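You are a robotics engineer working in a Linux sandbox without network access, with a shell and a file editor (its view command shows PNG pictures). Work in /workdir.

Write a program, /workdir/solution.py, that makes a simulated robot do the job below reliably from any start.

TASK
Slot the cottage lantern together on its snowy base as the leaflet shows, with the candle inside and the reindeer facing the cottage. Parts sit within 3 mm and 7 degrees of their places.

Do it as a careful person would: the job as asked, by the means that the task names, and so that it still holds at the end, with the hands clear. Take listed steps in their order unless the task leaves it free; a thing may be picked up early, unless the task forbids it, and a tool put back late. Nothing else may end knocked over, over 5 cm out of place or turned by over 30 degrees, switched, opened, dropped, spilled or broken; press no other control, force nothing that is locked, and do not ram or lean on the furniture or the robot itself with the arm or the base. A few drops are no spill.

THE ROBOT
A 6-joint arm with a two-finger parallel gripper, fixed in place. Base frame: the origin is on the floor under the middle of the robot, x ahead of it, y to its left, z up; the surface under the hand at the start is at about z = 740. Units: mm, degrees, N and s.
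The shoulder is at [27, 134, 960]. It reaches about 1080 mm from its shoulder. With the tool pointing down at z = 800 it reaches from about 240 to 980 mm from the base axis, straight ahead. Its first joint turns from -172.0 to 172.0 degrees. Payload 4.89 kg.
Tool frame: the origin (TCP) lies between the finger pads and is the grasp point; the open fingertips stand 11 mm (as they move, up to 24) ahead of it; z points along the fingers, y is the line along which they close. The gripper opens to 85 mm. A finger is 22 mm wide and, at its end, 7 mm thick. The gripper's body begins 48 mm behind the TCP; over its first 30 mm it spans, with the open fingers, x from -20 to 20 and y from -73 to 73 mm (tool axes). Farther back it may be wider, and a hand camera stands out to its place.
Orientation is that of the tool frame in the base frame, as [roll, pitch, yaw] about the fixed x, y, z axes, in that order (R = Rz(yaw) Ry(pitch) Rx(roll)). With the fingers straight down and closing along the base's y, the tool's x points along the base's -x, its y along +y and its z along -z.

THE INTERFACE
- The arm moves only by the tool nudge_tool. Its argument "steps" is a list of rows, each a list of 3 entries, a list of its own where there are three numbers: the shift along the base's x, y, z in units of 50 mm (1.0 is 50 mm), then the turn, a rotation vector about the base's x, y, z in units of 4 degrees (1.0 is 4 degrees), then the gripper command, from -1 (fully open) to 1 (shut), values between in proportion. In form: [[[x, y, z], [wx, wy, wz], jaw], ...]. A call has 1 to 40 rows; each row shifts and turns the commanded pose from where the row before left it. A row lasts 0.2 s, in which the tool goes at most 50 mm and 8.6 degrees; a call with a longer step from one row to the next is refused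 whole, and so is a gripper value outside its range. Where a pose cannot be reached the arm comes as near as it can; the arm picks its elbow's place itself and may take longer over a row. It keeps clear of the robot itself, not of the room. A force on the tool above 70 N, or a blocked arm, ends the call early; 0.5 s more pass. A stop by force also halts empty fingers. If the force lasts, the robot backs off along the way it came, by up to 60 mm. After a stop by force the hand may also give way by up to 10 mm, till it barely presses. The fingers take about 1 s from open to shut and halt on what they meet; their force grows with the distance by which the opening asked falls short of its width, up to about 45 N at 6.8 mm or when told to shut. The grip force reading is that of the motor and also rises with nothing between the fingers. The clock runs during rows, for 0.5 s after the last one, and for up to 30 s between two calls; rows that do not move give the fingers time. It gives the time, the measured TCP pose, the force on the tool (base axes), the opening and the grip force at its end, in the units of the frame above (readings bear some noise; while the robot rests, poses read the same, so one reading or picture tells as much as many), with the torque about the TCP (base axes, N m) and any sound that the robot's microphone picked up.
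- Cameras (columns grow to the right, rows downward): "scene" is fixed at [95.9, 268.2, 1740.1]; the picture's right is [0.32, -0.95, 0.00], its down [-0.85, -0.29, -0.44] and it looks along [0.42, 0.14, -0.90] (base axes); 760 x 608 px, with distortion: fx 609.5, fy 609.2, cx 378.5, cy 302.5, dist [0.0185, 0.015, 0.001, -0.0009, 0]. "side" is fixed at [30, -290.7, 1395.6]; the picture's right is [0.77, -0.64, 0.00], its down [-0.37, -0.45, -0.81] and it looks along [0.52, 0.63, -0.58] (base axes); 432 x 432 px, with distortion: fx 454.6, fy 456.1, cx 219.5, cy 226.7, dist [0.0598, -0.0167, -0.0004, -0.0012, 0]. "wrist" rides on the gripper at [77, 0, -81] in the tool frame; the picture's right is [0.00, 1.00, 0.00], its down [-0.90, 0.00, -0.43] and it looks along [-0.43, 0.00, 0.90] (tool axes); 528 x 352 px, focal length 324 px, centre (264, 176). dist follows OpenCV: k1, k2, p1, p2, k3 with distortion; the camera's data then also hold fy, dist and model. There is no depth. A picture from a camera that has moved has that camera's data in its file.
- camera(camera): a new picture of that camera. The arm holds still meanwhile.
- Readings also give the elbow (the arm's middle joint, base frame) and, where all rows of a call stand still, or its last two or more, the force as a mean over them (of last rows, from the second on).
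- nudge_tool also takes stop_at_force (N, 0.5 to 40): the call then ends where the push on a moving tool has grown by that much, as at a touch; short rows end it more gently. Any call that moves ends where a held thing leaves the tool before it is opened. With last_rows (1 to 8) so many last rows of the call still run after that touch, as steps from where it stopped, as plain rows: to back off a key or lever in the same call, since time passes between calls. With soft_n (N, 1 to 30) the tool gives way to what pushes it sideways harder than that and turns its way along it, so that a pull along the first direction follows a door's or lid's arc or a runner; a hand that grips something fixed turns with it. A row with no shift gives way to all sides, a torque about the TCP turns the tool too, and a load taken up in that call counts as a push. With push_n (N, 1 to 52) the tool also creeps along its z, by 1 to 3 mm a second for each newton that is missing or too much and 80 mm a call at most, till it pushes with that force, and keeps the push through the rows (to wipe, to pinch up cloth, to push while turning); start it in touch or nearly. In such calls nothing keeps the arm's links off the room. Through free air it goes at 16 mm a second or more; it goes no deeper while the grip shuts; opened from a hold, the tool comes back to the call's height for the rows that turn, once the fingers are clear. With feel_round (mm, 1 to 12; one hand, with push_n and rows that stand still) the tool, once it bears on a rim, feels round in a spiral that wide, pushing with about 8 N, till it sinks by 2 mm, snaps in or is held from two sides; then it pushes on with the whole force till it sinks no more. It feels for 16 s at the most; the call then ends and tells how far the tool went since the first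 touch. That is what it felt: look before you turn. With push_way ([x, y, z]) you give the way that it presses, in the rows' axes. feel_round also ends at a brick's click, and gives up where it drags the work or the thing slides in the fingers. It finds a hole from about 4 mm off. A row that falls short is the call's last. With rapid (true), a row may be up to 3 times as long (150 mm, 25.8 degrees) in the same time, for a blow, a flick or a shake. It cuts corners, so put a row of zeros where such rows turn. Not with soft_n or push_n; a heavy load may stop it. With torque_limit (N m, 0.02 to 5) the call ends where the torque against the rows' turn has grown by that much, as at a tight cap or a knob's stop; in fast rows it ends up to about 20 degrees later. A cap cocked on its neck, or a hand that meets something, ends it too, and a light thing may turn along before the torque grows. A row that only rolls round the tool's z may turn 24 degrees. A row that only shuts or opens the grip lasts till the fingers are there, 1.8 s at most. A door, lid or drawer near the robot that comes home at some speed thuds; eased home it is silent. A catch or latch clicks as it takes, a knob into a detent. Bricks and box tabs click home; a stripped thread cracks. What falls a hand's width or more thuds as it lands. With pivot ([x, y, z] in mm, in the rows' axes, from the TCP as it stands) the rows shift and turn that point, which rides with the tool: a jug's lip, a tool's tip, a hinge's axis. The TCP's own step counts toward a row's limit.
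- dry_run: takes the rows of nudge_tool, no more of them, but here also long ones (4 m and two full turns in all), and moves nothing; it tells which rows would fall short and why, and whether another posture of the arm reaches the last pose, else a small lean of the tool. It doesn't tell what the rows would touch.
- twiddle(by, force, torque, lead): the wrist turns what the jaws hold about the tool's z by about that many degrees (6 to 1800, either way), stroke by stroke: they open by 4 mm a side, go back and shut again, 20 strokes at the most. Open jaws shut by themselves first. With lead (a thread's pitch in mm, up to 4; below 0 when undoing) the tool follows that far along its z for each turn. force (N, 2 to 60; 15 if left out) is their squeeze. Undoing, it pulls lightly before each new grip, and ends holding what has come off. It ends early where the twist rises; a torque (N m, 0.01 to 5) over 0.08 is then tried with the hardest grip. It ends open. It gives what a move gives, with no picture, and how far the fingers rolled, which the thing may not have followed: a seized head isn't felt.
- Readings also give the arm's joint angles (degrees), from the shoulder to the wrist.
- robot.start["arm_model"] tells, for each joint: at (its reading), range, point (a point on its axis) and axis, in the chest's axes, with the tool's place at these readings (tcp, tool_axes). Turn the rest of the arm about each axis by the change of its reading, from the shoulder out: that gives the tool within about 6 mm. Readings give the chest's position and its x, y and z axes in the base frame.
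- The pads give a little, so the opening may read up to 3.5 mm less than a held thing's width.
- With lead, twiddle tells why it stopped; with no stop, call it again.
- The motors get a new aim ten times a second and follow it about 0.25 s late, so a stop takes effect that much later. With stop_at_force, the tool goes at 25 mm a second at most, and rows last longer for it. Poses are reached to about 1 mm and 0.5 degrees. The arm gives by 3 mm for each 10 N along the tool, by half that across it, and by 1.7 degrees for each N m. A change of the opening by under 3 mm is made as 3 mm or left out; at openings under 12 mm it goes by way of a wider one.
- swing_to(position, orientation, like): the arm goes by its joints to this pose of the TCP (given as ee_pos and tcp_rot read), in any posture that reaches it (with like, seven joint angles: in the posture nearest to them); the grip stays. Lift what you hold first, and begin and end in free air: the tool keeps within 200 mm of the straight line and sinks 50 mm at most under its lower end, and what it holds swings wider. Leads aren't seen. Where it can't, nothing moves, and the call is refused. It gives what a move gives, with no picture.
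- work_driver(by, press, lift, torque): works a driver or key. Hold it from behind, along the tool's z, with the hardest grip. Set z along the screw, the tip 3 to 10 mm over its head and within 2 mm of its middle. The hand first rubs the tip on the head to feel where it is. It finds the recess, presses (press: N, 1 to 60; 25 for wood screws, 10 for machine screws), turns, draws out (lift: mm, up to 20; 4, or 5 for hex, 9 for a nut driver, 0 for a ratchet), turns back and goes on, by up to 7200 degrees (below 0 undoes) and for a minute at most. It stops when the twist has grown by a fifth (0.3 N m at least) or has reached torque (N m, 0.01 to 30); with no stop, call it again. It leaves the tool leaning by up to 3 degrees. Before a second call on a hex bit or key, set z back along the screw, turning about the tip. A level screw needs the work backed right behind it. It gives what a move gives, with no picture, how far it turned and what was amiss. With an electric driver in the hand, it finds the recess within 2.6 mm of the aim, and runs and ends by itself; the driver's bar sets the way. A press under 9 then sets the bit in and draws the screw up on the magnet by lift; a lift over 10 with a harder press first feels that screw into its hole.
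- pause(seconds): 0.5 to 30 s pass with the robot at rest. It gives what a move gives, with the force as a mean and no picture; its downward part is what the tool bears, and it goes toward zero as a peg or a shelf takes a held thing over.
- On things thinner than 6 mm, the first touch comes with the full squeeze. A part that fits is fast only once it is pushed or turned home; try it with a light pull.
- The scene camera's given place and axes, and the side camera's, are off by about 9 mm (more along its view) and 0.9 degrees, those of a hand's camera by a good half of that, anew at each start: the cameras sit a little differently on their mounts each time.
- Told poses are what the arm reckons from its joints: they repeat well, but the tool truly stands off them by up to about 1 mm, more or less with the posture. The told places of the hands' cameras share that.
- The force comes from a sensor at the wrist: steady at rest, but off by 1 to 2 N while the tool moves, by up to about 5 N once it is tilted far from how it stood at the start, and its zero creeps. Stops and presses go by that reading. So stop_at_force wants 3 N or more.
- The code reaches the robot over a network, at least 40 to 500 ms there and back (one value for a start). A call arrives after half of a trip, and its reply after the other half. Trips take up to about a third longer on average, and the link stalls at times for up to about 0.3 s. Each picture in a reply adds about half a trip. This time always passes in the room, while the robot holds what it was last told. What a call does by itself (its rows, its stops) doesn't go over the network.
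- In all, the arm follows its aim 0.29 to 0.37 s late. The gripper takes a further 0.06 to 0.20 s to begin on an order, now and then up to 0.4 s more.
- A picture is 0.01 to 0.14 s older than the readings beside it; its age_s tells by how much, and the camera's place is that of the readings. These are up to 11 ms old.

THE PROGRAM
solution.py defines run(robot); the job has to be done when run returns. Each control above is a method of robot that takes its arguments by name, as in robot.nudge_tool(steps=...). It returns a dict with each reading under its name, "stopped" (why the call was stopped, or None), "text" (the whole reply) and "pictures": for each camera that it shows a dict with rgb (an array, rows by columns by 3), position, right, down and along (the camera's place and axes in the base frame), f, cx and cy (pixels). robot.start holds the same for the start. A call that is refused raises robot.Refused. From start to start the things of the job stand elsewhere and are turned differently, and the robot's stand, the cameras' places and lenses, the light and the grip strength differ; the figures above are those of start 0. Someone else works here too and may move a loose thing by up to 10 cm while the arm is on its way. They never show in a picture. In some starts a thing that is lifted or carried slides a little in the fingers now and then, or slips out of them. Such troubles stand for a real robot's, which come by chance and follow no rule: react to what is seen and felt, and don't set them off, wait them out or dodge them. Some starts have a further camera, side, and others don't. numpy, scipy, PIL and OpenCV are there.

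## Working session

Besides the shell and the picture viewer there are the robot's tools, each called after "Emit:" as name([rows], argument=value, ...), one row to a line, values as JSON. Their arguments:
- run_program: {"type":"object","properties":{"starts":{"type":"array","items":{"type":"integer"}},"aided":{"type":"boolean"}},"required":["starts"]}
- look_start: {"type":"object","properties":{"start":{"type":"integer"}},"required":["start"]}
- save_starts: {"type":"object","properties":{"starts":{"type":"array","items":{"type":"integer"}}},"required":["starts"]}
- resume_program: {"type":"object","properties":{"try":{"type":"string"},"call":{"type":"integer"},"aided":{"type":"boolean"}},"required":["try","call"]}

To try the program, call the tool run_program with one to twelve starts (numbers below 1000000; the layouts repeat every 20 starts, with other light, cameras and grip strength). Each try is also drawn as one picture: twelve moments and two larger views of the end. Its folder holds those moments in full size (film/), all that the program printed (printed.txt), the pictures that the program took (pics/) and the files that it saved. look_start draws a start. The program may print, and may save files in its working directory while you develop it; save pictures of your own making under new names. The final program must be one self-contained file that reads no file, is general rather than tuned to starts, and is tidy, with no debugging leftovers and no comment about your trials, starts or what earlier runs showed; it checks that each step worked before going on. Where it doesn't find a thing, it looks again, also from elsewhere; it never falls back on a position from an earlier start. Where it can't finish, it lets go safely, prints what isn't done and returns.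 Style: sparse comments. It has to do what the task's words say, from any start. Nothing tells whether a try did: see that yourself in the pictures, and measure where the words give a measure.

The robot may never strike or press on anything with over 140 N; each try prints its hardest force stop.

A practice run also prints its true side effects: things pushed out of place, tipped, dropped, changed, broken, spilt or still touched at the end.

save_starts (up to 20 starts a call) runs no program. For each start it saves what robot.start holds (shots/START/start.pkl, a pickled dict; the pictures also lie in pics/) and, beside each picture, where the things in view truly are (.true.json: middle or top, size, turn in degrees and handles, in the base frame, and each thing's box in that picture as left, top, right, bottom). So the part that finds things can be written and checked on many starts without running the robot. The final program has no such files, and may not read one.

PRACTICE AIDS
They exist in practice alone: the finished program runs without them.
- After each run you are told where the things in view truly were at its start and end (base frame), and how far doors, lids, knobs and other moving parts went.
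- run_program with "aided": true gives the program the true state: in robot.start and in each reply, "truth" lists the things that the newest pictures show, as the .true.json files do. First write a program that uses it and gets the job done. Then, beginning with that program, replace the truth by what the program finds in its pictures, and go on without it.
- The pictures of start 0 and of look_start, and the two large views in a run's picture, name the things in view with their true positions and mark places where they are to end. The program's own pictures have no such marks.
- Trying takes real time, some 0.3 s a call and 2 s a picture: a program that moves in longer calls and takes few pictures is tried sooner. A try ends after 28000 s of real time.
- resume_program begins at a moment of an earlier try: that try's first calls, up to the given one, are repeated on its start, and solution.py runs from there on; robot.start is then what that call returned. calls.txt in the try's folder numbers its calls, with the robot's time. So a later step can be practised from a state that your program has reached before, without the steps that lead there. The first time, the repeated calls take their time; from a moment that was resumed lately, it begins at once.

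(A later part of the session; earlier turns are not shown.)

```bash
cd /workdir; awk '{print length}' solution.py | sort -n | tail -5; sed -n 1150,1723p solution.py
```

```text
128
128
129
129
130
            free, best = 0, -np.inf
            for far in length * np.array([0.25, 0.6, 1, 1.5, 2, 2.5, 3]):
                T = shifted(part.T, far * way)
                free = min(free, self.room(part.shape, shifted(T, 4 * EZ), part))
                if far % length == 0:
                    gripping = max(self.room(hand_shape(g.opening), T @ g.G, part) for g in handy)
                    best = max(best, 4 * free + min(gripping, 2) + 0.2 * self.room(part.shape, shifted(T, 30 * EZ), part)
                               - 0.01 * far - 0.04 * max(120, abs(np.hypot(*T[:2, 3]) - 620)))
            return best

        leans = [np.zeros(3)] + [k * heading(a) for k in (20, 40) for a in range(0, 360, 60)]
        for way in sorted(map(heading, range(0, 360, 20)), key=merit, reverse=True)[:9]:
            axes = np.array([way, np.cross(EZ, way), EZ])
            route = [k * way for k in (0, length + 6, length / 2)] + [h * EZ + k * way for h in (30, 60) for k in (0, length)]
            Q = (P - part.centre) @ axes.T
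            for aside, lean, yaw, depth in itertools.product((0, 14, -14, 28, -28), leans, range(0, 360, 90), (12, 7, 3.3)):
                band = Q[np.abs(Q[:, 1] - aside) < 5]
                if len(band):
                    R = rot(lean) @ rot(EZ * (bearing(way) + yaw)) @ DOWN
                    H = hand.points @ (axes @ R).T
                    tip, end = (H[H[:, 2] < H[:, 2].min() + d] for d in (2, depth + 7))
                    rear = band[band[:, 0] < band[:, 0].min() + 3]
                    at = np.r_[rear[:, 0].min() - 6, aside, rear[:, 2].max() - depth]
                    tool = pose(part.centre + (at - [end[:, 0].max(), tip[:, 1].mean(), tip[:, 2].min()]) @ axes, R)
                    if (all(self.room(hand, shifted(tool, d), part) > 0.3 for d in route)
                            and min(hand.distance(shifted(tool, h * EZ), P).min() for h in (0, 20, 40)) > 2
                            and self.ease(tool) > 0):
                        return tool, way
        raise Trouble("neither a grip nor a push reaches it")

    def free_spots(self, part):
        """Roomy places on the fronts of the boards, or on the table between the things."""
        things = self.known(part)
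        hull = cv2.convexHull(np.float32(np.vstack([apply(t.T, t.shape.points) for t in things])[:, :2]))
        spots = [apply(board.T, (x, -60, 0)) for board in self.boards for x in (-70, 0, 70)]
        spots += [np.r_[p, self.table] for p in GRID[::12, ::12].reshape(-1, 2)
                  if cv2.pointPolygonTest(hull, tuple(p), False) > 0]

        def merit(p):
            near = [t for t in things if t not in self.boards or p[2] < self.table + 5]
            room = min(t.shape.distance(t.T, [p + 8 * EZ, p + 40 * EZ]).min() for t in near)
            return min(room, 100) - 0.1 * abs(np.hypot(*p[:2]) - 620) - 0.04 * np.linalg.norm(p - part.centre)

        best = []
        for p in sorted(spots, key=merit, reverse=True):
            if len(best) < 5 and all(np.linalg.norm(p - q) > 60 for q in best):
                best.append(p)
        return best

    def rests(self, part):
        """For each way in which the part can wait: its poses in the free slots, or just over the free spots."""
        spots = self.free_spots(part)
        for attitudes, slotted in part.attitudes():
            poses = []
            for R in attitudes:
                P = part.shape.points @ R.T
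                foot = P[P[:, 2] < P[:, 2].min() + TAB - 0.5] if slotted else P
                low, high = foot.min(0), foot.max(0)
                if slotted:
                    sites = [board.T @ pose((x, y, -TAB)) @ S for board in self.boards for x, y, n in board.shape.slots
                             for S in (np.eye(4), HALF_TURN) if n > (high - low)[0] + 0.3]
                else:
                    sites = [pose(p + EZ, rot(EZ * yaw)) for p in spots for yaw in range(0, 360, 30)]
                poses += [T @ pose(-np.r_[(low + high)[:2] / 2, low[2]], R) for T in sites]
            lift, gap = (TAB + 6, 5) if slotted else (8, 8)
            yield [T for T in poses if self.room(part.shape, shifted(T, lift * EZ), part) > gap], slotted


# ---------------------------------------------------------------- looking

SIDES = [((-65, 48), (0, 55), (65, 48)), ((-100, 60), (-25, 45), (40, 70)), ((-40, 70), (25, 45), (100, 60))]


def looking(at, distance, azimuth, elevation):
    h, el = heading(azimuth), np.radians(elevation)
    z, x = np.cos(el) * h - np.sin(el) * EZ, np.cross(EZ, h)
    return pose(at - distance * z, np.array([x, np.cross(z, x), z]).T)


class Scout:
    """Takes the hand round the table and keeps the scene up to date. held: the load's pose in the tool frame."""

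    def __init__(self, robot):
        self.robot, self.arm = robot, Arm(robot)
        self.scene = Scene(self.arm.kin)
        self.mount = np.eye(4)
        self.lens = inv(self.arm.T) @ place_of(robot.start["pictures"]["wrist"])
        self.pictures, self.surveys, self.calibrated = 1, 0, False
        self.load = self.held = None

    def look(self):
        reply = self.robot.camera(camera="wrist")
        picture = reply["pictures"]["wrist"]
        self.pictures += 1
        self.lens = self.lens @ twist(offset_of(inv(self.arm.T @ self.lens) @ place_of(picture)) / self.pictures)
        view = View(picture, self.lens, self.arm.width, self.mount)
        return view

    def raised(self, tool, extra=0):
        """The pose lifted till the hand and its load pass over all the parts, and drawn into reach."""
        P = hand_shape(40).points
        if self.load:
            P = np.vstack([P, apply(self.held, self.load.shape.points)])
        tool = shifted(tool, EZ * max(0, self.scene.tallest(self.load) + 22 + extra - apply(tool, P)[:, 2].min()))
        while np.hypot(*tool[:2, 3]) > 600 and not self.arm.kin.reaches(tool):
            tool = shifted(tool, -15 * heading(bearing(tool[:3, 3])))
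        return tool

    def go(self, goal):
        """Up, across and down."""
        bodies = [hand_shape(round(max(self.arm.width, 42.5 * (1 - self.arm.jaw))))]
        bodies += [self.load.shape.moved(self.held)] if self.load else []
        for extra in (0, 25, 70, 160):
            legs = [self.raised(T, extra) for T in (self.arm.aim, goal)]
            if all(self.scene.room(b, T, self.load) > 12 for T in self.arm.path(legs[0], legs[1:], 40, 20) for b in bodies):
                break
        if self.arm.meets_itself(*legs, goal) or not self.arm.reach(*legs, goal):
            self.scene.missed.append(goal)
            raise Trouble("the arm didn't get through")

    def watch(self, at, distance, wishes):
        """A picture from the first of these (azimuth, elevation) that is free, or None."""
        for azimuth, elevation in wishes:
            tool = looking(at, distance, azimuth, elevation) @ inv(self.lens)
            if self.scene.ease(tool) > 4 and self.scene.room(hand_shape(85), tool) > 20:
                self.arm.open(85)
                with contextlib.suppress(Trouble):
                    self.go(tool)
                    return self.look()

    def watch_round(self, at, distance, sides):
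        """Pictures from these sides (turn from the arm's own, elevation), or from near them."""
        changes = [*itertools.product((1, 0.5), (0, -12, -22)), *itertools.product((1, 1.4, 1.9), (0, 15, 30))]
        views = [self.watch(at, distance, [(bearing(at) + k * turn, el + d) for k, d in changes]) for turn, el in sides]
        return [view for view in views if view]

    def watch_part(self, part, earlier):
        """A picture from where most of the part shows, away from the earlier ones."""
        def merit(wish):
            cam = looking(part.centre, 230, *wish)
            fresh = all(cam[:3, 2] @ view.cam[:3, 2] < 0.9 for view in earlier)
            return self.scene.shows(part, cam[:3, 3]) * (fresh + 0.1) * (1 - abs(wrap(wish[0] - out)) / 500)

        out = bearing(part.centre)
        wishes = itertools.product(out + np.arange(-180, 180, 20), (45, 65))
        return self.watch(part.centre, 230, sorted(wishes, key=merit, reverse=True))

    def survey(self):
        """Pictures of the whole table, each time from other places."""
        turn = (0, 10, -10)[self.surveys % 3]
        self.surveys += 1
        views = [self.watch(radius * heading(a + turn) + self.scene.table * EZ, 470, [(a + turn, el - d) for d in (0, 8, 16)])
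                 for radius, el, azimuths in ((470, 80, (-12, 20, 52)), (760, 66, (52, 30, 8, -14))) for a in azimuths]
        return [view for view in views if view]

    def find_base(self, views):
        scene, base = self.scene, self.scene.base

        def built(T):
            return [(p.shape, T @ inv(base.T) @ p.T) for p in scene.parts if p.placed]

        poses = [T @ S for T in self.scene.top.scan(BASE, 16, views, range(0, 180, 3), 12) for S in (np.eye(4), HALF_TURN)]
        sigma = (20, 20, 0.2 if self.calibrated else 20, 0.1, 0.1, 5)
        rough = [max((fit(BASE, T, [view], sigma, built(T), (10, 8, 5, 3, 2)) for view in views), key=lambda m: m.worth)
                 for T in poses + ([] if base.T is None else [base.T])]
        for guess in sorted(rough, key=lambda m: -m.worth)[:4]:
            close = self.watch_round(guess.T[:3, 3], 280, [(0, 65)])
            for S in (np.eye(4), HALF_TURN) if close else ():
                match = locate(BASE, guess.T @ S, close, (14, 14, 8, 0, 0, 4), sigma, built(guess.T @ S))
                if match.share > 0.78 and match.count > 80:
                    return scene.shift(base, match.T)
        raise Trouble("the base wasn't found")

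    def calibrate(self):
        base = self.scene.base
        views = self.watch_round(base.T[:3, 3], 230, ((0, 52), (-90, 64), (-45, 90), (45, 90), (90, 64)))
        for offsets in ((-18, 0, 18), (0,)):
            guesses = [base.T @ pose((x, y, 0)) for x in offsets for y in offsets]
            matches = [max((locate(BASE, T, [view], (10, 10, 10, 0, 0, 3), [20] * 6) for T in guesses), key=lambda m: m.share)
                       for view in views]
            pairs = [(match, view) for match, view in zip(matches, views) if match.share > 0.85]
            if len(pairs) < 3:
                raise Trouble("the base didn't show well from all sides")
            base.T = calibrate(*zip(*pairs), self.mount)
        self.scene.table = self.scene.top.z = base.T[2, 3] - 16
        self.calibrated = True

    def find_board(self, board, views):
        """The plates in its racks tell which board it is and which way round it lies."""
        racked = [p for p in self.scene.parts if p.rack and p.rack[0] is board and not p.placed]

        def shares(T):
            return [fit(p.shape, T @ pose(p.rack[1]), views, (1, 1, 0.2, 0.3, 0.3, 0.5), [(BOARD, T)]).share for p in racked]

        for guess in self.scene.top.scan(BOARD, 15, views, range(0, 180, 2), 16) if racked else ():
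            T = fit(BOARD, guess, views, (20, 20, 0.2, 0.1, 0.1, 5), (), (8, 5, 3, 2)).T
            for S in (T, T @ HALF_TURN):
                if np.median(shares(S)) > 0.6:
                    board.T = S
                    for part in racked:
                        part.T = S @ pose(part.rack[1])
                    return
        if board.T is None:
            raise Trouble("the %s wasn't found" % board.name)

    def take_stock(self):
        """Surveys the table and finds whatever isn't known or has moved."""
        scene, views = self.scene, self.survey()

        def gone(thing):
            return thing.T is None or fit(thing.shape, thing.T, views, [1] * 6, scene.around(thing.centre, thing)).share < 0.5

        self.scene.top = Table(views, scene.table)
        if gone(scene.leaflet):
            poses = self.scene.top.scan(LEAFLET, 0, views, range(-180, 0, 2), 8)
            matches = [fit(LEAFLET, T, views, (20, 20, 5, 0.1, 0.1, 5), (), (8, 5, 4)) for T in poses]
            scene.leaflet.T = max(matches, key=lambda m: m.worth).T
        self.find_base(views)
        if not self.calibrated:
            self.calibrate()
        for board in filter(gone, scene.boards):
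            self.find_board(board, views)
        for part in scene.parts:
            if not part.rack and not part.placed and gone(part):
                part.T = None
        for spot in self.scene.top.spots(views, [scene.boards, [scene.base]], scene.known()):
            missing = [p for p in scene.parts if p.T is None]
            if missing and all(p.T is None or np.linalg.norm(p.centre - spot) > 30 for p in scene.parts):
                self.identify(missing, spot, self.watch_round(spot, 270, SIDES[(self.surveys - 1) % 3]))

    def identify(self, parts, spot, views):
        """Notes which of the parts, if any, rests at the spot."""
        scene = self.scene
        matches = [find_at(p.shape, spot, views, scene.around(spot), functools.partial(scene.gap, p)) for p in parts]
        match, part = max(zip(matches, parts), key=lambda o: o[0].worth)
        if match.share > 0.68 and match.worth > 4.2:
            part.T = match.T

    def search(self, part):
        """Looks for a part round the place where it was last, also up on the cottage, then all over the table."""
        scene = self.scene
        if part.T is not None:
            site, part.T = np.r_[part.centre[:2], scene.table + 8], None
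            views = self.watch_round(site, 300, SIDES[(self.surveys - 1) % 3])
            spots = self.scene.top.spots(views, [scene.boards, [scene.base]], scene.known()) if views else []
            for spot in [p for p in spots if np.linalg.norm(p - site) < 130][:3] + [site + h * EZ for h in (0, 45, 85)]:
                if part.T is None:
                    self.identify([part], spot, views)
        if part.T is None:
            self.take_stock()
        if part.T is None:
            raise Trouble("it wasn't found")

    def track(self, host, views, span):
        """Renews the pose of the base or of a board; False if it plainly isn't there."""
        others = self.scene.around(host.centre, host)
        match = follow(host.shape, host.T, views, (span, span, 0, 0, 0, span / 2), (5, 5, 0.3, 0.05, 0.05, 3), others)
        if match.share > 0.6 and match.count > 40:
            self.scene.shift(host, match.T)
        return match.share > 0.5 or match.count < 80

    def sight(self, part):
        """Close pictures in which the part's pose is refined, two of a fallen one; None if it isn't there."""
        scene, views, seen = self.scene, [], False
        spans = (8, 8, 4, 10, 10, 0) if part.is_roof else (8, 8, 8, 0, 0, 0) if part.shape is CANDLE else (8, 8, 4, 0, 0, 4)
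        for _ in range(2):
            view = self.watch_part(part, views)
            if not view:
                break
            views.append(view)
            if np.linalg.norm(part.centre - scene.base.centre) < 130:
                self.track(scene.base, views, 3)
            match = locate(part.shape, part.T, views, spans, part.slack(), scene.around(part.centre, part))
            if match.share > 0.6 and match.count > 30:
                part.T, seen = match.T, True
                if part.T[2, 2] > 0.995 or scene.at_home(part, part.T):
                    break
        return views if seen else None


# ---------------------------------------------------------------- building

ASIDES = [(0, 0.8), (0, -0.8), (1.5, 0), (-1.5, 0), (0, 1.6), (0, -1.6), (1.5, 0.8), (-1.5, -0.8), (3, 0), (-3, 0)]
PATIENCE = 8


class Builder(Scout):
    grip = origin = None

    def aim_at(self, T):
        return T @ inv(self.held)

    def pick(self, part, start, grip, views):
        arm, scene = self.arm, self.scene
        part.T, tool = start, start @ grip.G
        way, others = grip.way(tool), scene.around(part.centre, part)
        clear = (apply(start, part.shape.points) @ way).max() + 8 - (apply(tool, hand_shape(grip.width).points) @ way).min()
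        clear = max(clear, 55 * grip.pinch)
        arm.open(grip.opening)
        self.go(shifted(tool, clear * way))
        near = self.look()
        seen = locate(part.shape, start, views + [near], (2, 2, 0, 0, 0, 0), part.slack(), others).T
        if fit(part.shape, seen, [near], part.slack(), others).share < 0.4:
            raise Trouble("it isn't where it was")
        part.T = seen
        tool = part.T @ grip.G
        down = arm.move(shifted(tool, (clear - 5) * way), shifted(tool, 4 * grip.pinch * way), step=5, rest=1, stop_at_force=8)
        if down and grip.pinch:
            arm.move(shifted(tool, -2.2 * EZ), step=0.6, stop_at_force=4)
            down = (arm.T - tool)[2, 3] < 1.5
        shut = grip.width - 4.5 if grip.pinch else 0
        if not down:
            scene.missed.append(tool)
        if not down or abs(arm.grip(shut) - grip.width + 0.4) > 2.5:
            for other in part.spares if grip.pinch else ():
                other.cost += 5 * (other.width == grip.width) + 5 * (other is grip)
            arm.grip(grip.opening)
            arm.move(shifted(tool, clear * way), step=10)
            raise Trouble("the fingers didn't get hold of it")
        self.held = twist(offset_of(inv(arm.T) @ part.T @ grip.G) * [1, 0, 1, 0, 1, 0]) @ inv(grip.G)
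        self.load, self.grip, self.origin, arm.least = part, grip, part.righted(), max(arm.width - 2.5, shut + 1)
        free = self.origin @ inv(part.T) @ arm.aim
        out = shifted(free, scene.way_out(part, self.origin, grip))
        if not arm.move(free, out, shifted(out, 50 * EZ), step=8):
            raise Trouble("it is stuck")

    def release(self):
        arm, self.load = self.arm, None
        arm.least = None
        arm.move(shifted(arm.aim, EZ * max(0, (arm.T - arm.aim)[2, 3] - 0.5)))
        arm.grip(self.grip.opening)
        arm.move(shifted(arm.aim, 50 * self.grip.way(arm.aim)), step=10)

    def track_load(self, view):
        """Follows the load as it slides or turns between the pads. Held by its faces, a plate shows too little."""
        part = self.load
        part.T = view.tool @ self.held
        if self.grip.width > 10:
            shape, others = part.shape.moved(self.held), self.scene.around(part.centre, part)
            spans = (4, 0, 4, 0, 60, 0) if self.grip.pinch else (14, 0, 14, 0, 8, 0)
            match = follow(shape, view.tool, [view], spans, (6, 0.4, 6, 0.5, 8, 0.5), others)
            if match.share > 0.55:
                part.T = match.T @ self.held
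                self.held = inv(view.tool) @ part.T

    def check_on(self, host, span):
        """A picture that renews the poses of the load and of what it is to go into; None if that isn't there."""
        view = self.look()
        self.track_load(view)
        return view if self.track(host, [view], span) else None

    def put(self, part, host, place):
        """Brings the load to a place on the base or on a board, and lets go; False if it doesn't go in."""
        depth, snag = (part.depth, part.snag) if host is self.scene.base else (TAB, 8.5)
        roof = part.is_roof and host is self.scene.base
        T = host.T @ place @ pose((-15, 0, 70)) if roof else shifted(host.T @ place, (depth + 35) * EZ)
        self.go(self.raised(self.aim_at(T)))
        view = self.check_on(host, 6)
        if not view or not (self.seat_roof(part, place, view) if roof else self.seat(part, host, place, depth, snag)):
            return False
        part.T = host.T @ place
        self.release()
        return True

    def seat(self, part, host, place, depth, snag):
        """Lowers the part by touch. The higher of the first two stops tells how far it has slid in the fingers."""
        arm = self.arm
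        across = (host.T @ place)[:3, 2 if part.is_roof else 1]

        def tool(height, aside=(0, 0)):
            return self.aim_at(shifted(host.T @ place, np.array([*aside, height]) @ [np.cross(across, EZ), across, EZ]))

        def height():
            return (arm.T - tool(0))[2, 3]

        arm.reach(tool(depth + 35), step=20)
        if not arm.move(tool(depth + 10), step=0.8, stop_at_force=5):
            arm.move(shifted(arm.aim, (depth + 4) * EZ), step=5)
        self.check_on(host, 2)
        stops = []
        for aside in [(0, 0)] + [(0, 4), (0, 0)] * (depth < 20) + ASIDES:
            arm.reach(tool(height(), aside), step=10)
            arm.feel_down(height() + 4)
            stops.append(height())
            if height() < snag + max(depth, *stops[:2]) - depth:
                return True
            arm.move(shifted(arm.aim, (depth + 6) * EZ), step=6)
            if self.grip.pinch:
                self.check_on(host, 2)
        return False

    def seat_roof(self, part, place, view):
        """The slots leave half a millimetre along the ridge, so the roof is steered by the gables' tabs."""
        arm, scene = self.arm, self.scene
        marks = [p for p in scene.parts if p.placed and (p.is_roof or p.shape in (DOOR_GABLE, WINDOW_GABLE))]
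        for bias in (0, 0.4, -0.4, 0, 0.8, -0.8):
            seat = scene.base.T @ place
            for mark in marks:
                spans = (1, 2, 0, 0, 0, 0) if mark.is_roof else (0, 0, 0, 2, 0, 0)
                sigma = (1, 2, 1, 0.5, 0.5, 1) if mark.is_roof else (0.4, 0.4, 0.2, 1.5, 0.2, 1)
                mark.T = locate(mark.shape, scene.base.T @ mark.place, [view], spans, sigma, scene.around(mark.centre, mark)).T
            tabs = [max(apply(inv(seat) @ gable.T, GABLE_TABS), key=lambda p: p[0]) for gable in marks[:2]]
            seat = seat @ pose((np.mean(tabs, axis=0) + 16 * EX) * [1, 1, 0])
            hover = np.array([-4.1, bias, 11])
            arm.reach(self.aim_at(seat @ pose((-3, 0, 25))), self.aim_at(seat @ pose(hover)), step=15)
            miss = self.line_up(part, marks, seat, hover)
            entered = shifted(arm.aim, -7.45 * EZ - seat[:3, :3] @ (miss * [1, 0, 1]))
            arm.move(entered, shifted(entered, -9 * seat[:3, 2]), step=0.8, stop_at_force=12)
            if (inv(seat) @ arm.T @ self.held)[2, 3] < part.snag:
                return True
            arm.move(shifted(arm.aim, 8 * EZ), step=2)
            arm.reach(self.aim_at(seat @ pose((-5, 0, 50))), step=15)
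            view = self.check_on(scene.base, 2) or view
        return False

    def line_up(self, roof, marks, seat, hover):
        """Brings the roof's slots over the tabs; the last tenths come from rolling the hand, which is finer."""
        arm, slots, roll = self.arm, np.array([-16, 0, -4]), 0
        house = Shape(*(s.moved(inv(seat) @ mark.T) for mark in marks for s in mark.shape.solids))
        others = [(p.shape, p.T) for p in self.scene.parts if p.placed and p not in marks]
        for _ in range(7):
            view = self.look()
            self.track_load(view)
            seen = fit(house, seat, [view], (0.3, 1, 0.3, 0.05, 0.05, 0.05), others + [(roof.shape, roof.T)])
            miss = apply(inv(seen.T) @ roof.T, slots) - slots - hover
            near = abs(miss[0]) < 1.5 and abs(miss[2]) < 2
            if near and abs(miss[1]) < 0.22:
                return miss
            lever = inv(self.held)[2, 3] + 4
            turn, shift = -np.degrees(miss[1] / lever), np.zeros(3)
            if not near or abs(roll + turn) > 1.3:
                turn, shift = -roll, -seat[:3, :3] @ (miss - [0, np.radians(roll) * lever, 0])
            roll += turn
            arm.move(pose(arm.aim[:3, 3] + shift, rot(seat[:3, 0] * turn) @ arm.aim[:3, :3]), rest=1)
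        return np.zeros(3)

    def set_down(self, *wished):
        """Leaves the load in a rack or on a free spot, as upright as the grip allows, or else where it came from."""
        arm, scene, part = self.arm, self.scene, self.load
        arm.move(self.raised(arm.aim))
        self.track_load(self.look())
        for poses, slotted in itertools.chain(wished, scene.rests(part)):
            rest = scene.easiest(poses, Grip(inv(self.held), self.grip.width, pinch=self.grip.pinch), part)[0]
            if rest is not None and not slotted:
                break
            board = rest is not None and min(scene.boards, key=lambda b: np.linalg.norm((b.T - rest)[:3, 3]))
            if board and self.put(part, board, inv(board.T) @ rest):
                return
        rest = self.origin if rest is None else rest
        self.go(self.aim_at(shifted(rest, 35 * EZ)))
        self.track_load(self.look())
        arm.reach(self.aim_at(shifted(rest, 30 * EZ)))
        if arm.move(self.aim_at(shifted(rest, 5 * EZ)), step=2, stop_at_force=4):
            arm.move(self.aim_at(shifted(rest, -6 * EZ)), step=0.7, stop_at_force=4)
        part.T = shifted(rest, -EZ)
        self.release()

    def advance(self, part, views):
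        """Puts the part in its place or, if no grip allows that, where it can be gripped better."""
        scene, base = self.scene, self.scene.base
        plan = scene.last_move(part)
        if plan:
            start, grip, place = plan
            place = inv(base.T) @ place
            self.pick(part, start, grip, views)
            if not self.put(part, base, place):
                raise Trouble("it didn't go in")
            return
        detour = scene.detour(part, list(scene.rests(part)))
        if not detour:
            return self.nudge(part)
        (start, grip, rest), slotted = detour
        self.pick(part, start, grip, views)
        self.set_down(([rest], slotted))
        if not part.is_near(part.T, rest):
            grip.cost += 10

    def nudge(self, part, length=45):
        """Pushes a part out of a corner."""
        arm = self.arm
        tool, way = self.scene.stroke(part, length)
        arm.open(0)
        self.go(shifted(tool, 60 * EZ))
        if arm.move(tool, step=4, stop_at_force=5) or (arm.T - tool)[2, 3] < 2:
            arm.move(shifted(arm.aim, (length + 6) * way), step=3, stop_at_force=6)
        part.T = shifted(part.T, way * (way @ (arm.T - tool)[:3, 3] - 6))
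        arm.move(shifted(arm.aim, -4 * way), shifted(arm.aim, 60 * EZ - 4 * way), step=10)

    def recover(self, part):
        """After a step that failed: frees the hand and renews what may have changed."""
        arm = self.arm
        if self.load and arm.least:
            self.set_down()
            self.take_stock()
        elif self.load:
            part.T, self.load = arm.T @ self.held, None
            arm.move(self.raised(arm.aim))
            self.search(part)

    def install(self, part):
        """Gets the part into its place, unless an earlier one turns out to need that first."""
        trouble, troubles = None, 0
        for attempt in range(3 * PATIENCE):
            try:
                if self.load:
                    self.recover(part)
                elif trouble and troubles % 3 == 0:
                    self.take_stock()
                trouble = None
                views = part.T is not None and self.sight(part)
                if not views:
                    self.search(part)
                elif self.scene.at_home(part, part.T):
                    part.T, part.placed = self.scene.base.T @ part.place, True
                    return
                elif attempt and self.disturbed():
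                    return
                else:
                    self.advance(part, views)
            except Trouble as error:
                trouble, troubles = error, troubles + 1
                print("%s: %s" % (part.name, trouble))
                if troubles == PATIENCE:
                    break
        raise Trouble("the %s isn't in its place" % part.name)

    def disturbed(self):
        """Notes the outer parts that plainly aren't in their places any more; the roofs vouch for what is under them."""
        scene = self.scene
        outer = [p for p in scene.parts[5:] if p.placed]
        views = outer and self.watch_round(scene.base.T[:3, 3] + 35 * EZ, 260, ((-80, 50), (0, 45), (80, 50)))
        for part in outer if views and self.track(scene.base, views, 3) else ():
            match = fit(part.shape, part.T, views, part.slack(), scene.around(part.centre, part))
            astray = np.linalg.norm((match.T - part.T)[:3, 3]) > 3.5
            if match.count > 100 and (astray or match.share < (0.65 if part.is_roof else 0.33)):
                print("%s: it has left its place" % part.name)
                part.placed = False
        return not all(p.placed for p in outer)

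    def build(self):
        self.arm.move(shifted(self.arm.aim, EZ * max(0, 1070 - self.arm.aim[2, 3])))
        for tries_left in (2, 1, 0):
            try:
                self.take_stock()
                break
            except Trouble:
                if not tries_left:
                    raise
        parts = self.scene.parts
        for _ in range(2 * len(parts)):
            self.install(next(p for p in parts if not p.placed))
            if all(p.placed for p in parts) and not self.disturbed():
                return
        raise Trouble("the parts don't stay in their places")

    def retire(self):
        """Puts down what is still held and takes the hand clear."""
        try:
            if self.load and self.arm.least:
                self.set_down()
        except Trouble:
            self.arm.least = None
            self.arm.grip(85)
        self.load = None
        self.arm.move(self.raised(self.arm.aim, 60))


def run(robot):
    builder = Builder(robot)
    try:
        builder.build()
    except (Trouble, robot.Refused) as trouble:
        print("Stopped: %s. Not in place: %s." % (trouble, ", ".join(p.name for p in builder.scene.parts if not p.placed)))
    builder.retire()
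```

Emit:
run_program(starts=[114,115,116,117,118,119,120,121,122,123], aided=false)

```text
start 114: the program ran to its end; ended at 1548 s after 604 calls; force stops 0; side effects: none; picture: runs/044_start114/film.png
truly, at the start (base frame, mm): snowy base middle [599.0, 219.0, 748.0], turned 3.0 degrees; battery candle middle [593.0, -86.0, 781.0], turned 40.0 degrees; door gable middle [720.0, 532.0, 796.0], turned -93.0 degrees; window gable middle [727.0, 661.0, 796.0], turned -93.0 degrees; side wall middle [675.0, 664.0, 772.0], turned -93.0 degrees; side wall middle [668.0, 535.0, 772.0], turned -93.0 degrees; dormer roof middle [597.0, 654.0, 766.0], turned -29.0 degrees; chimney roof middle [586.0, 538.0, 772.0], turned -93.0 degrees; tabbed fir half middle [737.0, 37.0, 787.0], turned -96.0 degrees; pointed fir half middle [727.0, -50.0, 789.0], turned -96.0 degrees; reindeer middle [718.0, -135.0, 783.0], turned -96.0 degrees; picket fence middle [663.0, 7.0, 764.0], turned -96.0 degrees; picket fence middle [652.0, -93.0, 764.0], turned -96.0 degrees
truly, at the end (base frame, mm): snowy base middle [599.0, 219.0, 748.0], turned 3.0 degrees; battery candle middle [566.0, 236.0, 770.0], turned 12.0 degrees; door gable middle [567.0, 204.0, 797.0], turned 3.0 degrees; window gable middle [564.0, 268.0, 797.0], turned 3.0 degrees; side wall middle [603.0, 238.0, 785.0], turned 93.0 degrees; side wall middle [527.0, 234.0, 785.0], turned 93.0 degrees; dormer roof middle [527.0, 233.0, 832.0], turned 3.0 degrees; chimney roof middle [608.0, 238.0, 837.0], turned 3.0 degrees; tabbed fir half middle [664.0, 250.0, 788.0], turned 3.0 degrees; pointed fir half middle [664.0, 250.0, 802.0], turned 93.0 degrees; reindeer middle [660.0,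 184.0, 784.0], turned 3.0 degrees; picket fence middle [531.0, 160.0, 765.0], turned -177.0 degrees; picket fence middle [605.0, 163.0, 765.0], turned -177.0 degrees; garden board middle [657.0, -43.0, 747.0], turned -96.0 degrees; cottage lantern leaflet middle [972.0, 225.0, 873.0], turned -96.0 degrees
pointed fir half: it didn't go in

start 115: the program ran to its end; ended at 849 s after 403 calls; force stops 0; side effects: none; picture: runs/044_start115/film.png
truly, at the start (base frame, mm): snowy base middle [519.0, 257.0, 748.0], turned -18.0 degrees; battery candle middle [683.0, -123.0, 766.0], turned 51.0 degrees; door gable middle [616.0, 451.0, 796.0], turned -88.0 degrees; window gable middle [610.0, 581.0, 796.0], turned -88.0 degrees; side wall middle [558.0, 578.0, 772.0], turned -88.0 degrees; side wall middle [564.0, 449.0, 772.0], turned -88.0 degrees; dormer roof middle [476.0, 576.0, 766.0], turned -88.0 degrees; chimney roof middle [496.0, 475.0, 772.0], turned -81.0 degrees; tabbed fir half middle [619.0, -10.0, 787.0], turned -92.0 degrees; pointed fir half middle [616.0, -98.0, 789.0], turned -92.0 degrees; reindeer middle [613.0, -183.0, 783.0], turned -92.0 degrees; picket fence middle [548.0, -45.0, 764.0], turned -92.0 degrees; picket fence middle [545.0, -145.0, 764.0], turned -92.0 degrees; wall board middle [531.0, 512.0, 747.0], turned -88.0 degrees
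truly, at the end (base frame, mm): snowy base middle [520.0, 257.0, 748.0], turned -18.0 degrees; battery candle middle [494.0, 283.0, 770.0], turned 37.0 degrees; door gable middle [485.0, 253.0, 797.0], turned -18.0 degrees; window gable middle [504.0, 314.0, 797.0], turned -18.0 degrees; side wall middle [531.0, 272.0, 785.0], turned 73.0 degrees; side wall middle [458.0, 295.0, 785.0], turned 73.0 degrees; dormer roof middle [458.0, 295.0, 832.0], turned -17.0 degrees; chimney roof middle [535.0, 270.0, 837.0], turned -17.0 degrees; tabbed fir half middle [592.0, 263.0, 788.0], turned -17.0 degrees; pointed fir half middle [592.0, 263.0, 802.0], turned 73.0 degrees; reindeer middle [564.0, 202.0, 784.0], turned -18.0 degrees; picket fence middle [436.0, 224.0, 765.0], turned 163.0 degrees; picket fence middle [507.0, 202.0, 765.0], turned -18.0 degrees; cottage lantern leaflet middle [875.0, 190.0, 873.0], turned -100.0 degrees; garden board middle [546.0, -95.0, 747.0], turned -92.0 degrees; wall board middle [531.0, 512.0, 747.0], turned -88.0 degrees

start 116: the program ran to its end; ended at 1351 s after 513 calls; force stops 0; side effects: none; picture: runs/044_start116/film.png
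truly, at the start (base frame, mm): snowy base middle [565.0, 216.0, 748.0], turned 67.0 degrees; battery candle middle [515.0, -179.0, 781.0], turned -67.0 degrees; door gable middle [677.0, 439.0, 796.0], turned -89.0 degrees; window gable middle [674.0, 569.0, 796.0], turned -89.0 degrees; side wall middle [622.0, 568.0, 772.0], turned -89.0 degrees; side wall middle [625.0, 438.0, 772.0], turned -89.0 degrees; dormer roof middle [491.0, 561.0, 766.0], turned -176.0 degrees; chimney roof middle [488.0, 446.0, 772.0], turned -5.0 degrees; tabbed fir half middle [671.0, 14.0, 787.0], turned -91.0 degrees; pointed fir half middle [670.0, -74.0, 789.0], turned -91.0 degrees; reindeer middle [668.0, -159.0, 783.0], turned -91.0 degrees; picket fence middle [600.0, -23.0, 764.0], turned -91.0 degrees; picket fence middle [599.0, -123.0, 764.0], turned -91.0 degrees; wall board middle [594.0, 502.0, 747.0], turned -89.0 degrees
truly, at the end (base frame, mm): snowy base middle [565.0, 216.0, 748.0], turned 67.0 degrees; battery candle middle [535.0, 193.0, 770.0], turned -28.0 degrees; door gable middle [566.0, 181.0, 797.0], turned 67.0 degrees; window gable middle [509.0, 205.0, 798.0], turned 67.0 degrees; side wall middle [623.0, 568.0, 772.0], turned -89.0 degrees; side wall middle [509.0, 91.0, 751.0], turned 165.0 degrees; dormer roof middle [491.0, 561.0, 766.0], turned -176.0 degrees; chimney roof middle [488.0, 446.0, 772.0], turned -5.0 degrees; tabbed fir half middle [671.0, 14.0, 787.0], turned -91.0 degrees; pointed fir half middle [670.0, -74.0, 789.0], turned -91.0 degrees; reindeer middle [668.0, -159.0, 783.0], turned -91.0 degrees; picket fence middle [600.0, -23.0, 764.0], turned -91.0 degrees; picket fence middle [599.0, -123.0, 764.0], turned -91.0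 degrees; garden board middle [600.0, -73.0, 747.0], turned -91.0 degrees; cottage lantern leaflet middle [899.0, 177.0, 873.0], turned -82.0 degrees; wall board middle [594.0, 502.0, 747.0], turned -89.0 degrees
left wall: it slipped out of the fingers
Stopped: the left wall isn't in its place. Not in place: left wall, right wall, dormer roof, chimney roof, tabbed fir half, pointed fir half, reindeer, left fence, right fence.

start 117: the program ran to its end; ended at 943 s after 424 calls; force stops 0; side effects: none; picture: runs/044_start117/film.png
truly, at the start (base frame, mm): snowy base middle [566.0, 342.0, 748.0], turned 178.0 degrees; battery candle middle [532.0, -70.0, 781.0], turned -120.0 degrees; door gable middle [671.0, 562.0, 796.0], turned -94.0 degrees; window gable middle [681.0, 691.0, 796.0], turned -94.0 degrees; side wall middle [629.0, 695.0, 772.0], turned -94.0 degrees; side wall middle [619.0, 566.0, 772.0], turned -94.0 degrees; dormer roof middle [473.0, 701.0, 762.0], turned 180.0 degrees; chimney roof middle [518.0, 564.0, 772.0], turned -144.0 degrees; tabbed fir half middle [674.0, 132.0, 787.0], turned -89.0 degrees; pointed fir half middle [675.0, 44.0, 789.0], turned -89.0 degrees; reindeer middle [677.0, -41.0, 783.0], turned -89.0 degrees; picket fence middle [604.0, 93.0, 764.0], turned -89.0 degrees; picket fence middle [606.0, -7.0, 764.0], turned -89.0 degrees; garden board middle [605.0, 43.0, 747.0], turned -89.0 degrees; cottage lantern leaflet middle [923.0, 390.0, 873.0], turned -103.0 degrees
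truly, at the end (base frame, mm): snowy base middle [566.0, 342.0, 748.0], turned 178.0 degrees; battery candle middle [598.0, 323.0, 770.0], turned -63.0 degrees; door gable middle [599.0, 355.0, 797.0], turned 178.0 degrees; window gable middle [596.0, 291.0, 797.0], turned -2.0 degrees; side wall middle [560.0, 324.0, 785.0], turned -92.0 degrees; side wall middle [636.0, 321.0, 785.0], turned -92.0 degrees; dormer roof middle [636.0, 321.0, 832.0], turned 178.0 degrees; chimney roof middle [555.0, 325.0, 837.0], turned 178.0 degrees; tabbed fir half middle [498.0, 317.0, 788.0], turned 178.0 degrees; pointed fir half middle [498.0, 318.0, 802.0], turned -92.0 degrees; reindeer middle [509.0, 383.0, 784.0], turned 178.0 degrees; picket fence middle [639.0, 396.0, 765.0], turned -3.0 degrees; picket fence middle [565.0, 398.0, 765.0], turned 178.0 degrees; garden board middle [604.0, 43.0, 747.0], turned -89.0 degrees; cottage lantern leaflet middle [923.0, 390.0, 873.0], turned -103.0 degrees; wall board middle [594.0, 633.0, 747.0], turned -94.0 degrees

start 118: the program ran to its end; ended at 923 s after 416 calls; force stops 0; side effects: none; picture: runs/044_start118/film.png
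truly, at the start (base frame, mm): snowy base middle [550.0, 261.0, 748.0], turned -152.0 degrees; battery candle middle [705.0, -115.0, 758.0], turned -89.0 degrees; door gable middle [624.0, 508.0, 796.0], turned -93.0 degrees; window gable middle [631.0, 638.0, 796.0], turned -93.0 degrees; side wall middle [579.0, 640.0, 772.0], turned -93.0 degrees; side wall middle [572.0, 511.0, 772.0], turned -93.0 degrees; dormer roof middle [490.0, 658.0, 766.0], turned -112.0 degrees; chimney roof middle [447.0, 517.0, 772.0], turned -34.0 degrees; tabbed fir half middle [622.0, 73.0, 787.0], turned -93.0 degrees; pointed fir half middle [618.0, -14.0, 789.0], turned -93.0 degrees; reindeer middle [614.0, -99.0, 783.0], turned -93.0 degrees; picket fence middle [550.0, 39.0, 764.0], turned -93.0 degrees; picket fence middle [546.0, -61.0, 764.0], turned -93.0 degrees; wall board middle [546.0, 577.0, 747.0], turned -93.0 degrees
truly, at the end (base frame, mm): snowy base middle [550.0, 261.0, 748.0], turned -153.0 degrees; battery candle middle [587.0, 259.0, 770.0], turned -54.0 degrees; door gable middle [571.0, 288.0, 797.0], turned 28.0 degrees; window gable middle [601.0, 231.0, 797.0], turned 28.0 degrees; side wall middle [553.0, 242.0, 786.0], turned -62.0 degrees; side wall middle [620.0, 277.0, 785.0], turned -62.0 degrees; dormer roof middle [620.0, 278.0, 832.0], turned -152.0 degrees; chimney roof middle [549.0, 239.0, 837.0], turned -152.0 degrees; tabbed fir half middle [503.0, 205.0, 788.0], turned 28.0 degrees; pointed fir half middle [503.0, 204.0, 802.0], turned -62.0 degrees; reindeer middle [480.0, 267.0, 784.0], turned -153.0 degrees; picket fence middle [586.0, 343.0, 765.0], turned 27.0 degrees; picket fence middle [521.0, 308.0, 765.0], turned -153.0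 degrees; garden board middle [547.0, -11.0, 747.0], turned -93.0 degrees; cottage lantern leaflet middle [868.0, 260.0, 873.0], turned -71.0 degrees; wall board middle [545.0, 577.0, 747.0], turned -93.0 degrees

start 119: the program ran to its end; ended at 1696 s after 700 calls; force stops 0; side effects: none; picture: runs/044_start119/film.png
truly, at the start (base frame, mm): snowy base middle [567.0, 298.0, 748.0], turned -2.0 degrees; battery candle middle [407.0, -39.0, 766.0], turned -146.0 degrees; door gable middle [627.0, 505.0, 796.0], turned -87.0 degrees; window gable middle [620.0, 635.0, 796.0], turned -87.0 degrees; side wall middle [568.0, 632.0, 772.0], turned -87.0 degrees; side wall middle [575.0, 503.0, 772.0], turned -87.0 degrees; dormer roof middle [499.0, 622.0, 766.0], turned 170.0 degrees; chimney roof middle [395.0, 494.0, 766.0], turned 93.0 degrees; tabbed fir half middle [651.0, 72.0, 787.0], turned -95.0 degrees; pointed fir half middle [643.0, -15.0, 789.0], turned -95.0 degrees; reindeer middle [635.0, -100.0, 783.0], turned -95.0 degrees; picket fence middle [577.0, 41.0, 764.0], turned -95.0 degrees; picket fence middle [569.0, -59.0, 764.0], turned -95.0 degrees; wall board middle [541.0, 566.0, 747.0], turned -87.0 degrees; garden board middle [573.0, -9.0, 747.0], turned -95.0 degrees; cottage lantern leaflet middle [877.0, 221.0, 873.0], turned -87.0 degrees
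truly, at the end (base frame, mm): snowy base middle [567.0, 299.0, 748.0], turned -2.0 degrees; battery candle middle [535.0, 319.0, 770.0], turned -73.0 degrees; door gable middle [534.0, 286.0, 797.0], turned -2.0 degrees; window gable middle [537.0, 350.0, 797.0], turned -2.0 degrees; side wall middle [574.0, 317.0, 785.0], turned 88.0 degrees; side wall middle [498.0, 319.0, 786.0], turned 88.0 degrees; dormer roof middle [497.0, 319.0, 832.0], turned -2.0 degrees; chimney roof middle [578.0, 316.0, 837.0], turned -2.0 degrees; tabbed fir half middle [636.0, 324.0, 788.0], turned -2.0 degrees; pointed fir half middle [635.0, 324.0, 802.0], turned 87.0 degrees; reindeer middle [625.0, 258.0, 784.0], turned -2.0 degrees; picket fence middle [495.0, 246.0, 765.0], turned 177.0 degrees; picket fence middle [569.0, 243.0, 765.0], turned 178.0 degrees; cottage lantern leaflet middle [877.0, 221.0, 873.0], turned -87.0 degrees; garden board middle [571.0, -9.0, 747.0], turned -95.0 degrees; wall board middle [541.0, 566.0, 747.0], turned -87.0 degrees
chimney roof: it isn't where it was
reindeer: it slipped out of the fingers
reindeer: it slipped out of the fingers

start 120: the program ran to its end; ended at 1052 s after 429 calls; force stops 0; side effects: none; picture: runs/044_start120/film.png
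truly, at the start (base frame, mm): snowy base middle [521.0, 375.0, 748.0], turned -8.0 degrees; battery candle middle [424.0, -18.0, 781.0], turned -146.0 degrees; door gable middle [565.0, 549.0, 796.0], turned -97.0 degrees; window gable middle [580.0, 678.0, 796.0], turned -97.0 degrees; side wall middle [529.0, 684.0, 772.0], turned -97.0 degrees; side wall middle [513.0, 555.0, 772.0], turned -97.0 degrees; dormer roof middle [424.0, 715.0, 766.0], turned -86.0 degrees; chimney roof middle [400.0, 578.0, 772.0], turned 158.0 degrees; tabbed fir half middle [594.0, 120.0, 787.0], turned -96.0 degrees; pointed fir half middle [585.0, 33.0, 789.0], turned -96.0 degrees; reindeer middle [576.0, -52.0, 783.0], turned -96.0 degrees; picket fence middle [520.0, 90.0, 764.0], turned -96.0 degrees; picket fence middle [510.0, -10.0, 764.0], turned -96.0 degrees; wall board middle [491.0, 623.0, 747.0], turned -97.0 degrees
truly, at the end (base frame, mm): snowy base middle [521.0, 375.0, 748.0], turned -8.0 degrees; battery candle middle [493.0, 397.0, 770.0], turned 162.0 degrees; door gable middle [488.0, 365.0, 797.0], turned -8.0 degrees; window gable middle [496.0, 429.0, 797.0], turned -8.0 degrees; side wall middle [529.0, 392.0, 785.0], turned 82.0 degrees; side wall middle [454.0, 402.0, 785.0], turned 83.0 degrees; dormer roof middle [453.0, 402.0, 832.0], turned -8.0 degrees; chimney roof middle [534.0, 391.0, 837.0], turned -8.0 degrees; tabbed fir half middle [592.0, 393.0, 788.0], turned -8.0 degrees; pointed fir half middle [592.0, 393.0, 802.0], turned 83.0 degrees; reindeer middle [575.0, 329.0, 784.0], turned -8.0 degrees; picket fence middle [444.0, 328.0, 765.0], turned 173.0 degrees; picket fence middle [518.0, 318.0, 765.0], turned 172.0 degrees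; cottage lantern leaflet middle [791.0, 323.0, 873.0], turned -85.0 degrees; garden board middle [513.0, 40.0, 747.0], turned -96.0 degrees; wall board middle [491.0, 623.0, 747.0], turned -97.0 degrees

start 121: the program ran to its end; ended at 1041 s after 451 calls; force stops 0; side effects: none; picture: runs/044_start121/film.png
truly, at the start (base frame, mm): snowy base middle [539.0, 193.0, 748.0], turned -152.0 degrees; battery candle middle [764.0, -146.0, 758.0], turned -89.0 degrees; door gable middle [682.0, 435.0, 796.0], turned -90.0 degrees; window gable middle [682.0, 565.0, 796.0], turned -90.0 degrees; side wall middle [630.0, 565.0, 772.0], turned -90.0 degrees; side wall middle [630.0, 435.0, 772.0], turned -90.0 degrees; dormer roof middle [548.0, 567.0, 766.0], turned -90.0 degrees; chimney roof middle [445.0, 425.0, 766.0], turned 118.0 degrees; tabbed fir half middle [670.0, 18.0, 787.0], turned -90.0 degrees; pointed fir half middle [670.0, -70.0, 789.0], turned -90.0 degrees; reindeer middle [670.0, -155.0, 783.0], turned -90.0 degrees; picket fence middle [600.0, -20.0, 764.0], turned -90.0 degrees; picket fence middle [600.0, -120.0, 764.0], turned -90.0 degrees; garden board middle [600.0, -70.0, 747.0], turned -90.0 degrees
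truly, at the end (base frame, mm): snowy base middle [539.0, 194.0, 748.0], turned -152.0 degrees; battery candle middle [576.0, 193.0, 770.0], turned 49.0 degrees; door gable middle [561.0, 221.0, 797.0], turned 28.0 degrees; window gable middle [591.0, 164.0, 797.0], turned -152.0 degrees; side wall middle [543.0, 175.0, 785.0], turned -62.0 degrees; side wall middle [610.0, 211.0, 785.0], turned -62.0 degrees; dormer roof middle [610.0, 211.0, 832.0], turned -152.0 degrees; chimney roof middle [539.0, 173.0, 837.0], turned -152.0 degrees; tabbed fir half middle [493.0, 138.0, 788.0], turned -152.0 degrees; pointed fir half middle [493.0, 138.0, 802.0], turned -62.0 degrees; reindeer middle [469.0, 200.0, 784.0], turned -152.0 degrees; picket fence middle [575.0, 276.0, 765.0], turned 28.0 degrees; picket fence middle [510.0, 241.0, 765.0], turned -152.0 degrees; garden board middle [600.0, -70.0, 747.0], turned -90.0 degrees; cottage lantern leaflet middle [884.0, 233.0, 873.0], turned -99.0 degrees; wall board middle [600.0, 500.0, 747.0], turned -90.0 degrees

start 122: the program ran to its end; ended at 1020 s after 502 calls; force stops 0; side effects: none; picture: runs/044_start122/film.png
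truly, at the start (base frame, mm): snowy base middle [570.0, 295.0, 748.0], turned -9.0 degrees; battery candle middle [711.0, -37.0, 758.0], turned -100.0 degrees; door gable middle [633.0, 585.0, 796.0], turned -79.0 degrees; window gable middle [610.0, 713.0, 796.0], turned -79.0 degrees; side wall middle [558.0, 704.0, 772.0], turned -79.0 degrees; side wall middle [582.0, 576.0, 772.0], turned -79.0 degrees; dormer roof middle [441.0, 703.0, 766.0], turned 83.0 degrees; chimney roof middle [413.0, 548.0, 766.0], turned -4.0 degrees; tabbed fir half middle [630.0, 96.0, 787.0], turned -94.0 degrees; pointed fir half middle [624.0, 8.0, 789.0], turned -94.0 degrees; reindeer middle [618.0, -76.0, 783.0], turned -94.0 degrees; picket fence middle [558.0, 63.0, 764.0], turned -94.0 degrees; picket fence middle [551.0, -37.0, 764.0], turned -94.0 degrees; garden board middle [554.0, 13.0, 747.0], turned -94.0 degrees
truly, at the end (base frame, mm): snowy base middle [570.0, 295.0, 748.0], turned -9.0 degrees; battery candle middle [542.0, 318.0, 770.0], turned 161.0 degrees; door gable middle [536.0, 287.0, 797.0], turned -9.0 degrees; window gable middle [546.0, 350.0, 797.0], turned 171.0 degrees; side wall middle [579.0, 312.0, 785.0], turned 81.0 degrees; side wall middle [504.0, 324.0, 786.0], turned 81.0 degrees; dormer roof middle [503.0, 325.0, 832.0], turned -9.0 degrees; chimney roof middle [583.0, 311.0, 837.0], turned -9.0 degrees; tabbed fir half middle [641.0, 312.0, 788.0], turned -10.0 degrees; pointed fir half middle [641.0, 312.0, 802.0], turned 80.0 degrees; reindeer middle [622.0, 248.0, 784.0], turned -10.0 degrees; picket fence middle [491.0, 251.0, 765.0], turned 171.0 degrees; picket fence middle [564.0, 239.0, 765.0], turned 171.0 degrees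; garden board middle [555.0, 13.0, 747.0], turned -94.0 degrees; cottage lantern leaflet middle [864.0, 321.0, 873.0], turned -83.0 degrees
window gable: it slipped out of the fingers
right fence: it slipped out of the fingers

start 123: the program ran to its end; ended at 862 s after 409 calls; force stops 0; side effects: none; picture: runs/044_start123/film.png
truly, at the start (base frame, mm): snowy base middle [661.0, 195.0, 748.0], turned -60.0 degrees; battery candle middle [511.0, -101.0, 766.0], turned 15.0 degrees; door gable middle [732.0, 435.0, 796.0], turned -90.0 degrees; window gable middle [732.0, 565.0, 796.0], turned -90.0 degrees; side wall middle [680.0, 565.0, 772.0], turned -90.0 degrees; side wall middle [680.0, 435.0, 772.0], turned -90.0 degrees; dormer roof middle [603.0, 600.0, 766.0], turned -145.0 degrees; chimney roof middle [501.0, 431.0, 766.0], turned 31.0 degrees; tabbed fir half middle [755.0, 2.0, 787.0], turned -89.0 degrees; pointed fir half middle [756.0, -86.0, 789.0], turned -89.0 degrees; reindeer middle [758.0, -171.0, 783.0], turned -89.0 degrees; picket fence middle [686.0, -37.0, 764.0], turned -89.0 degrees; picket fence middle [687.0, -137.0, 764.0], turned -89.0 degrees; garden board middle [686.0, -87.0, 747.0], turned -89.0 degrees
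truly, at the end (base frame, mm): snowy base middle [661.0, 195.0, 748.0], turned -60.0 degrees; battery candle middle [660.0, 232.0, 770.0], turned 7.0 degrees; door gable middle [633.0, 215.0, 797.0], turned -60.0 degrees; window gable middle [688.0, 248.0, 797.0], turned -59.0 degrees; side wall middle [680.0, 199.0, 785.0], turned 31.0 degrees; side wall middle [642.0, 264.0, 785.0], turned 31.0 degrees; dormer roof middle [641.0, 265.0, 832.0], turned -59.0 degrees; chimney roof middle [682.0, 195.0, 837.0], turned -59.0 degrees; tabbed fir half middle [719.0, 151.0, 788.0], turned -60.0 degrees; pointed fir half middle [720.0, 151.0, 802.0], turned 30.0 degrees; reindeer middle [659.0, 124.0, 784.0], turned -60.0 degrees; picket fence middle [578.0, 227.0, 765.0], turned 120.0 degrees; picket fence middle [615.0, 163.0, 765.0], turned -60.0 degrees; garden board middle [686.0, -87.0, 747.0], turned -89.0 degrees; cottage lantern leaflet middle [964.0, 195.0, 873.0], turned -86.0 degrees; wall board middle [650.0, 500.0, 747.0], turned -90.0 degrees
```

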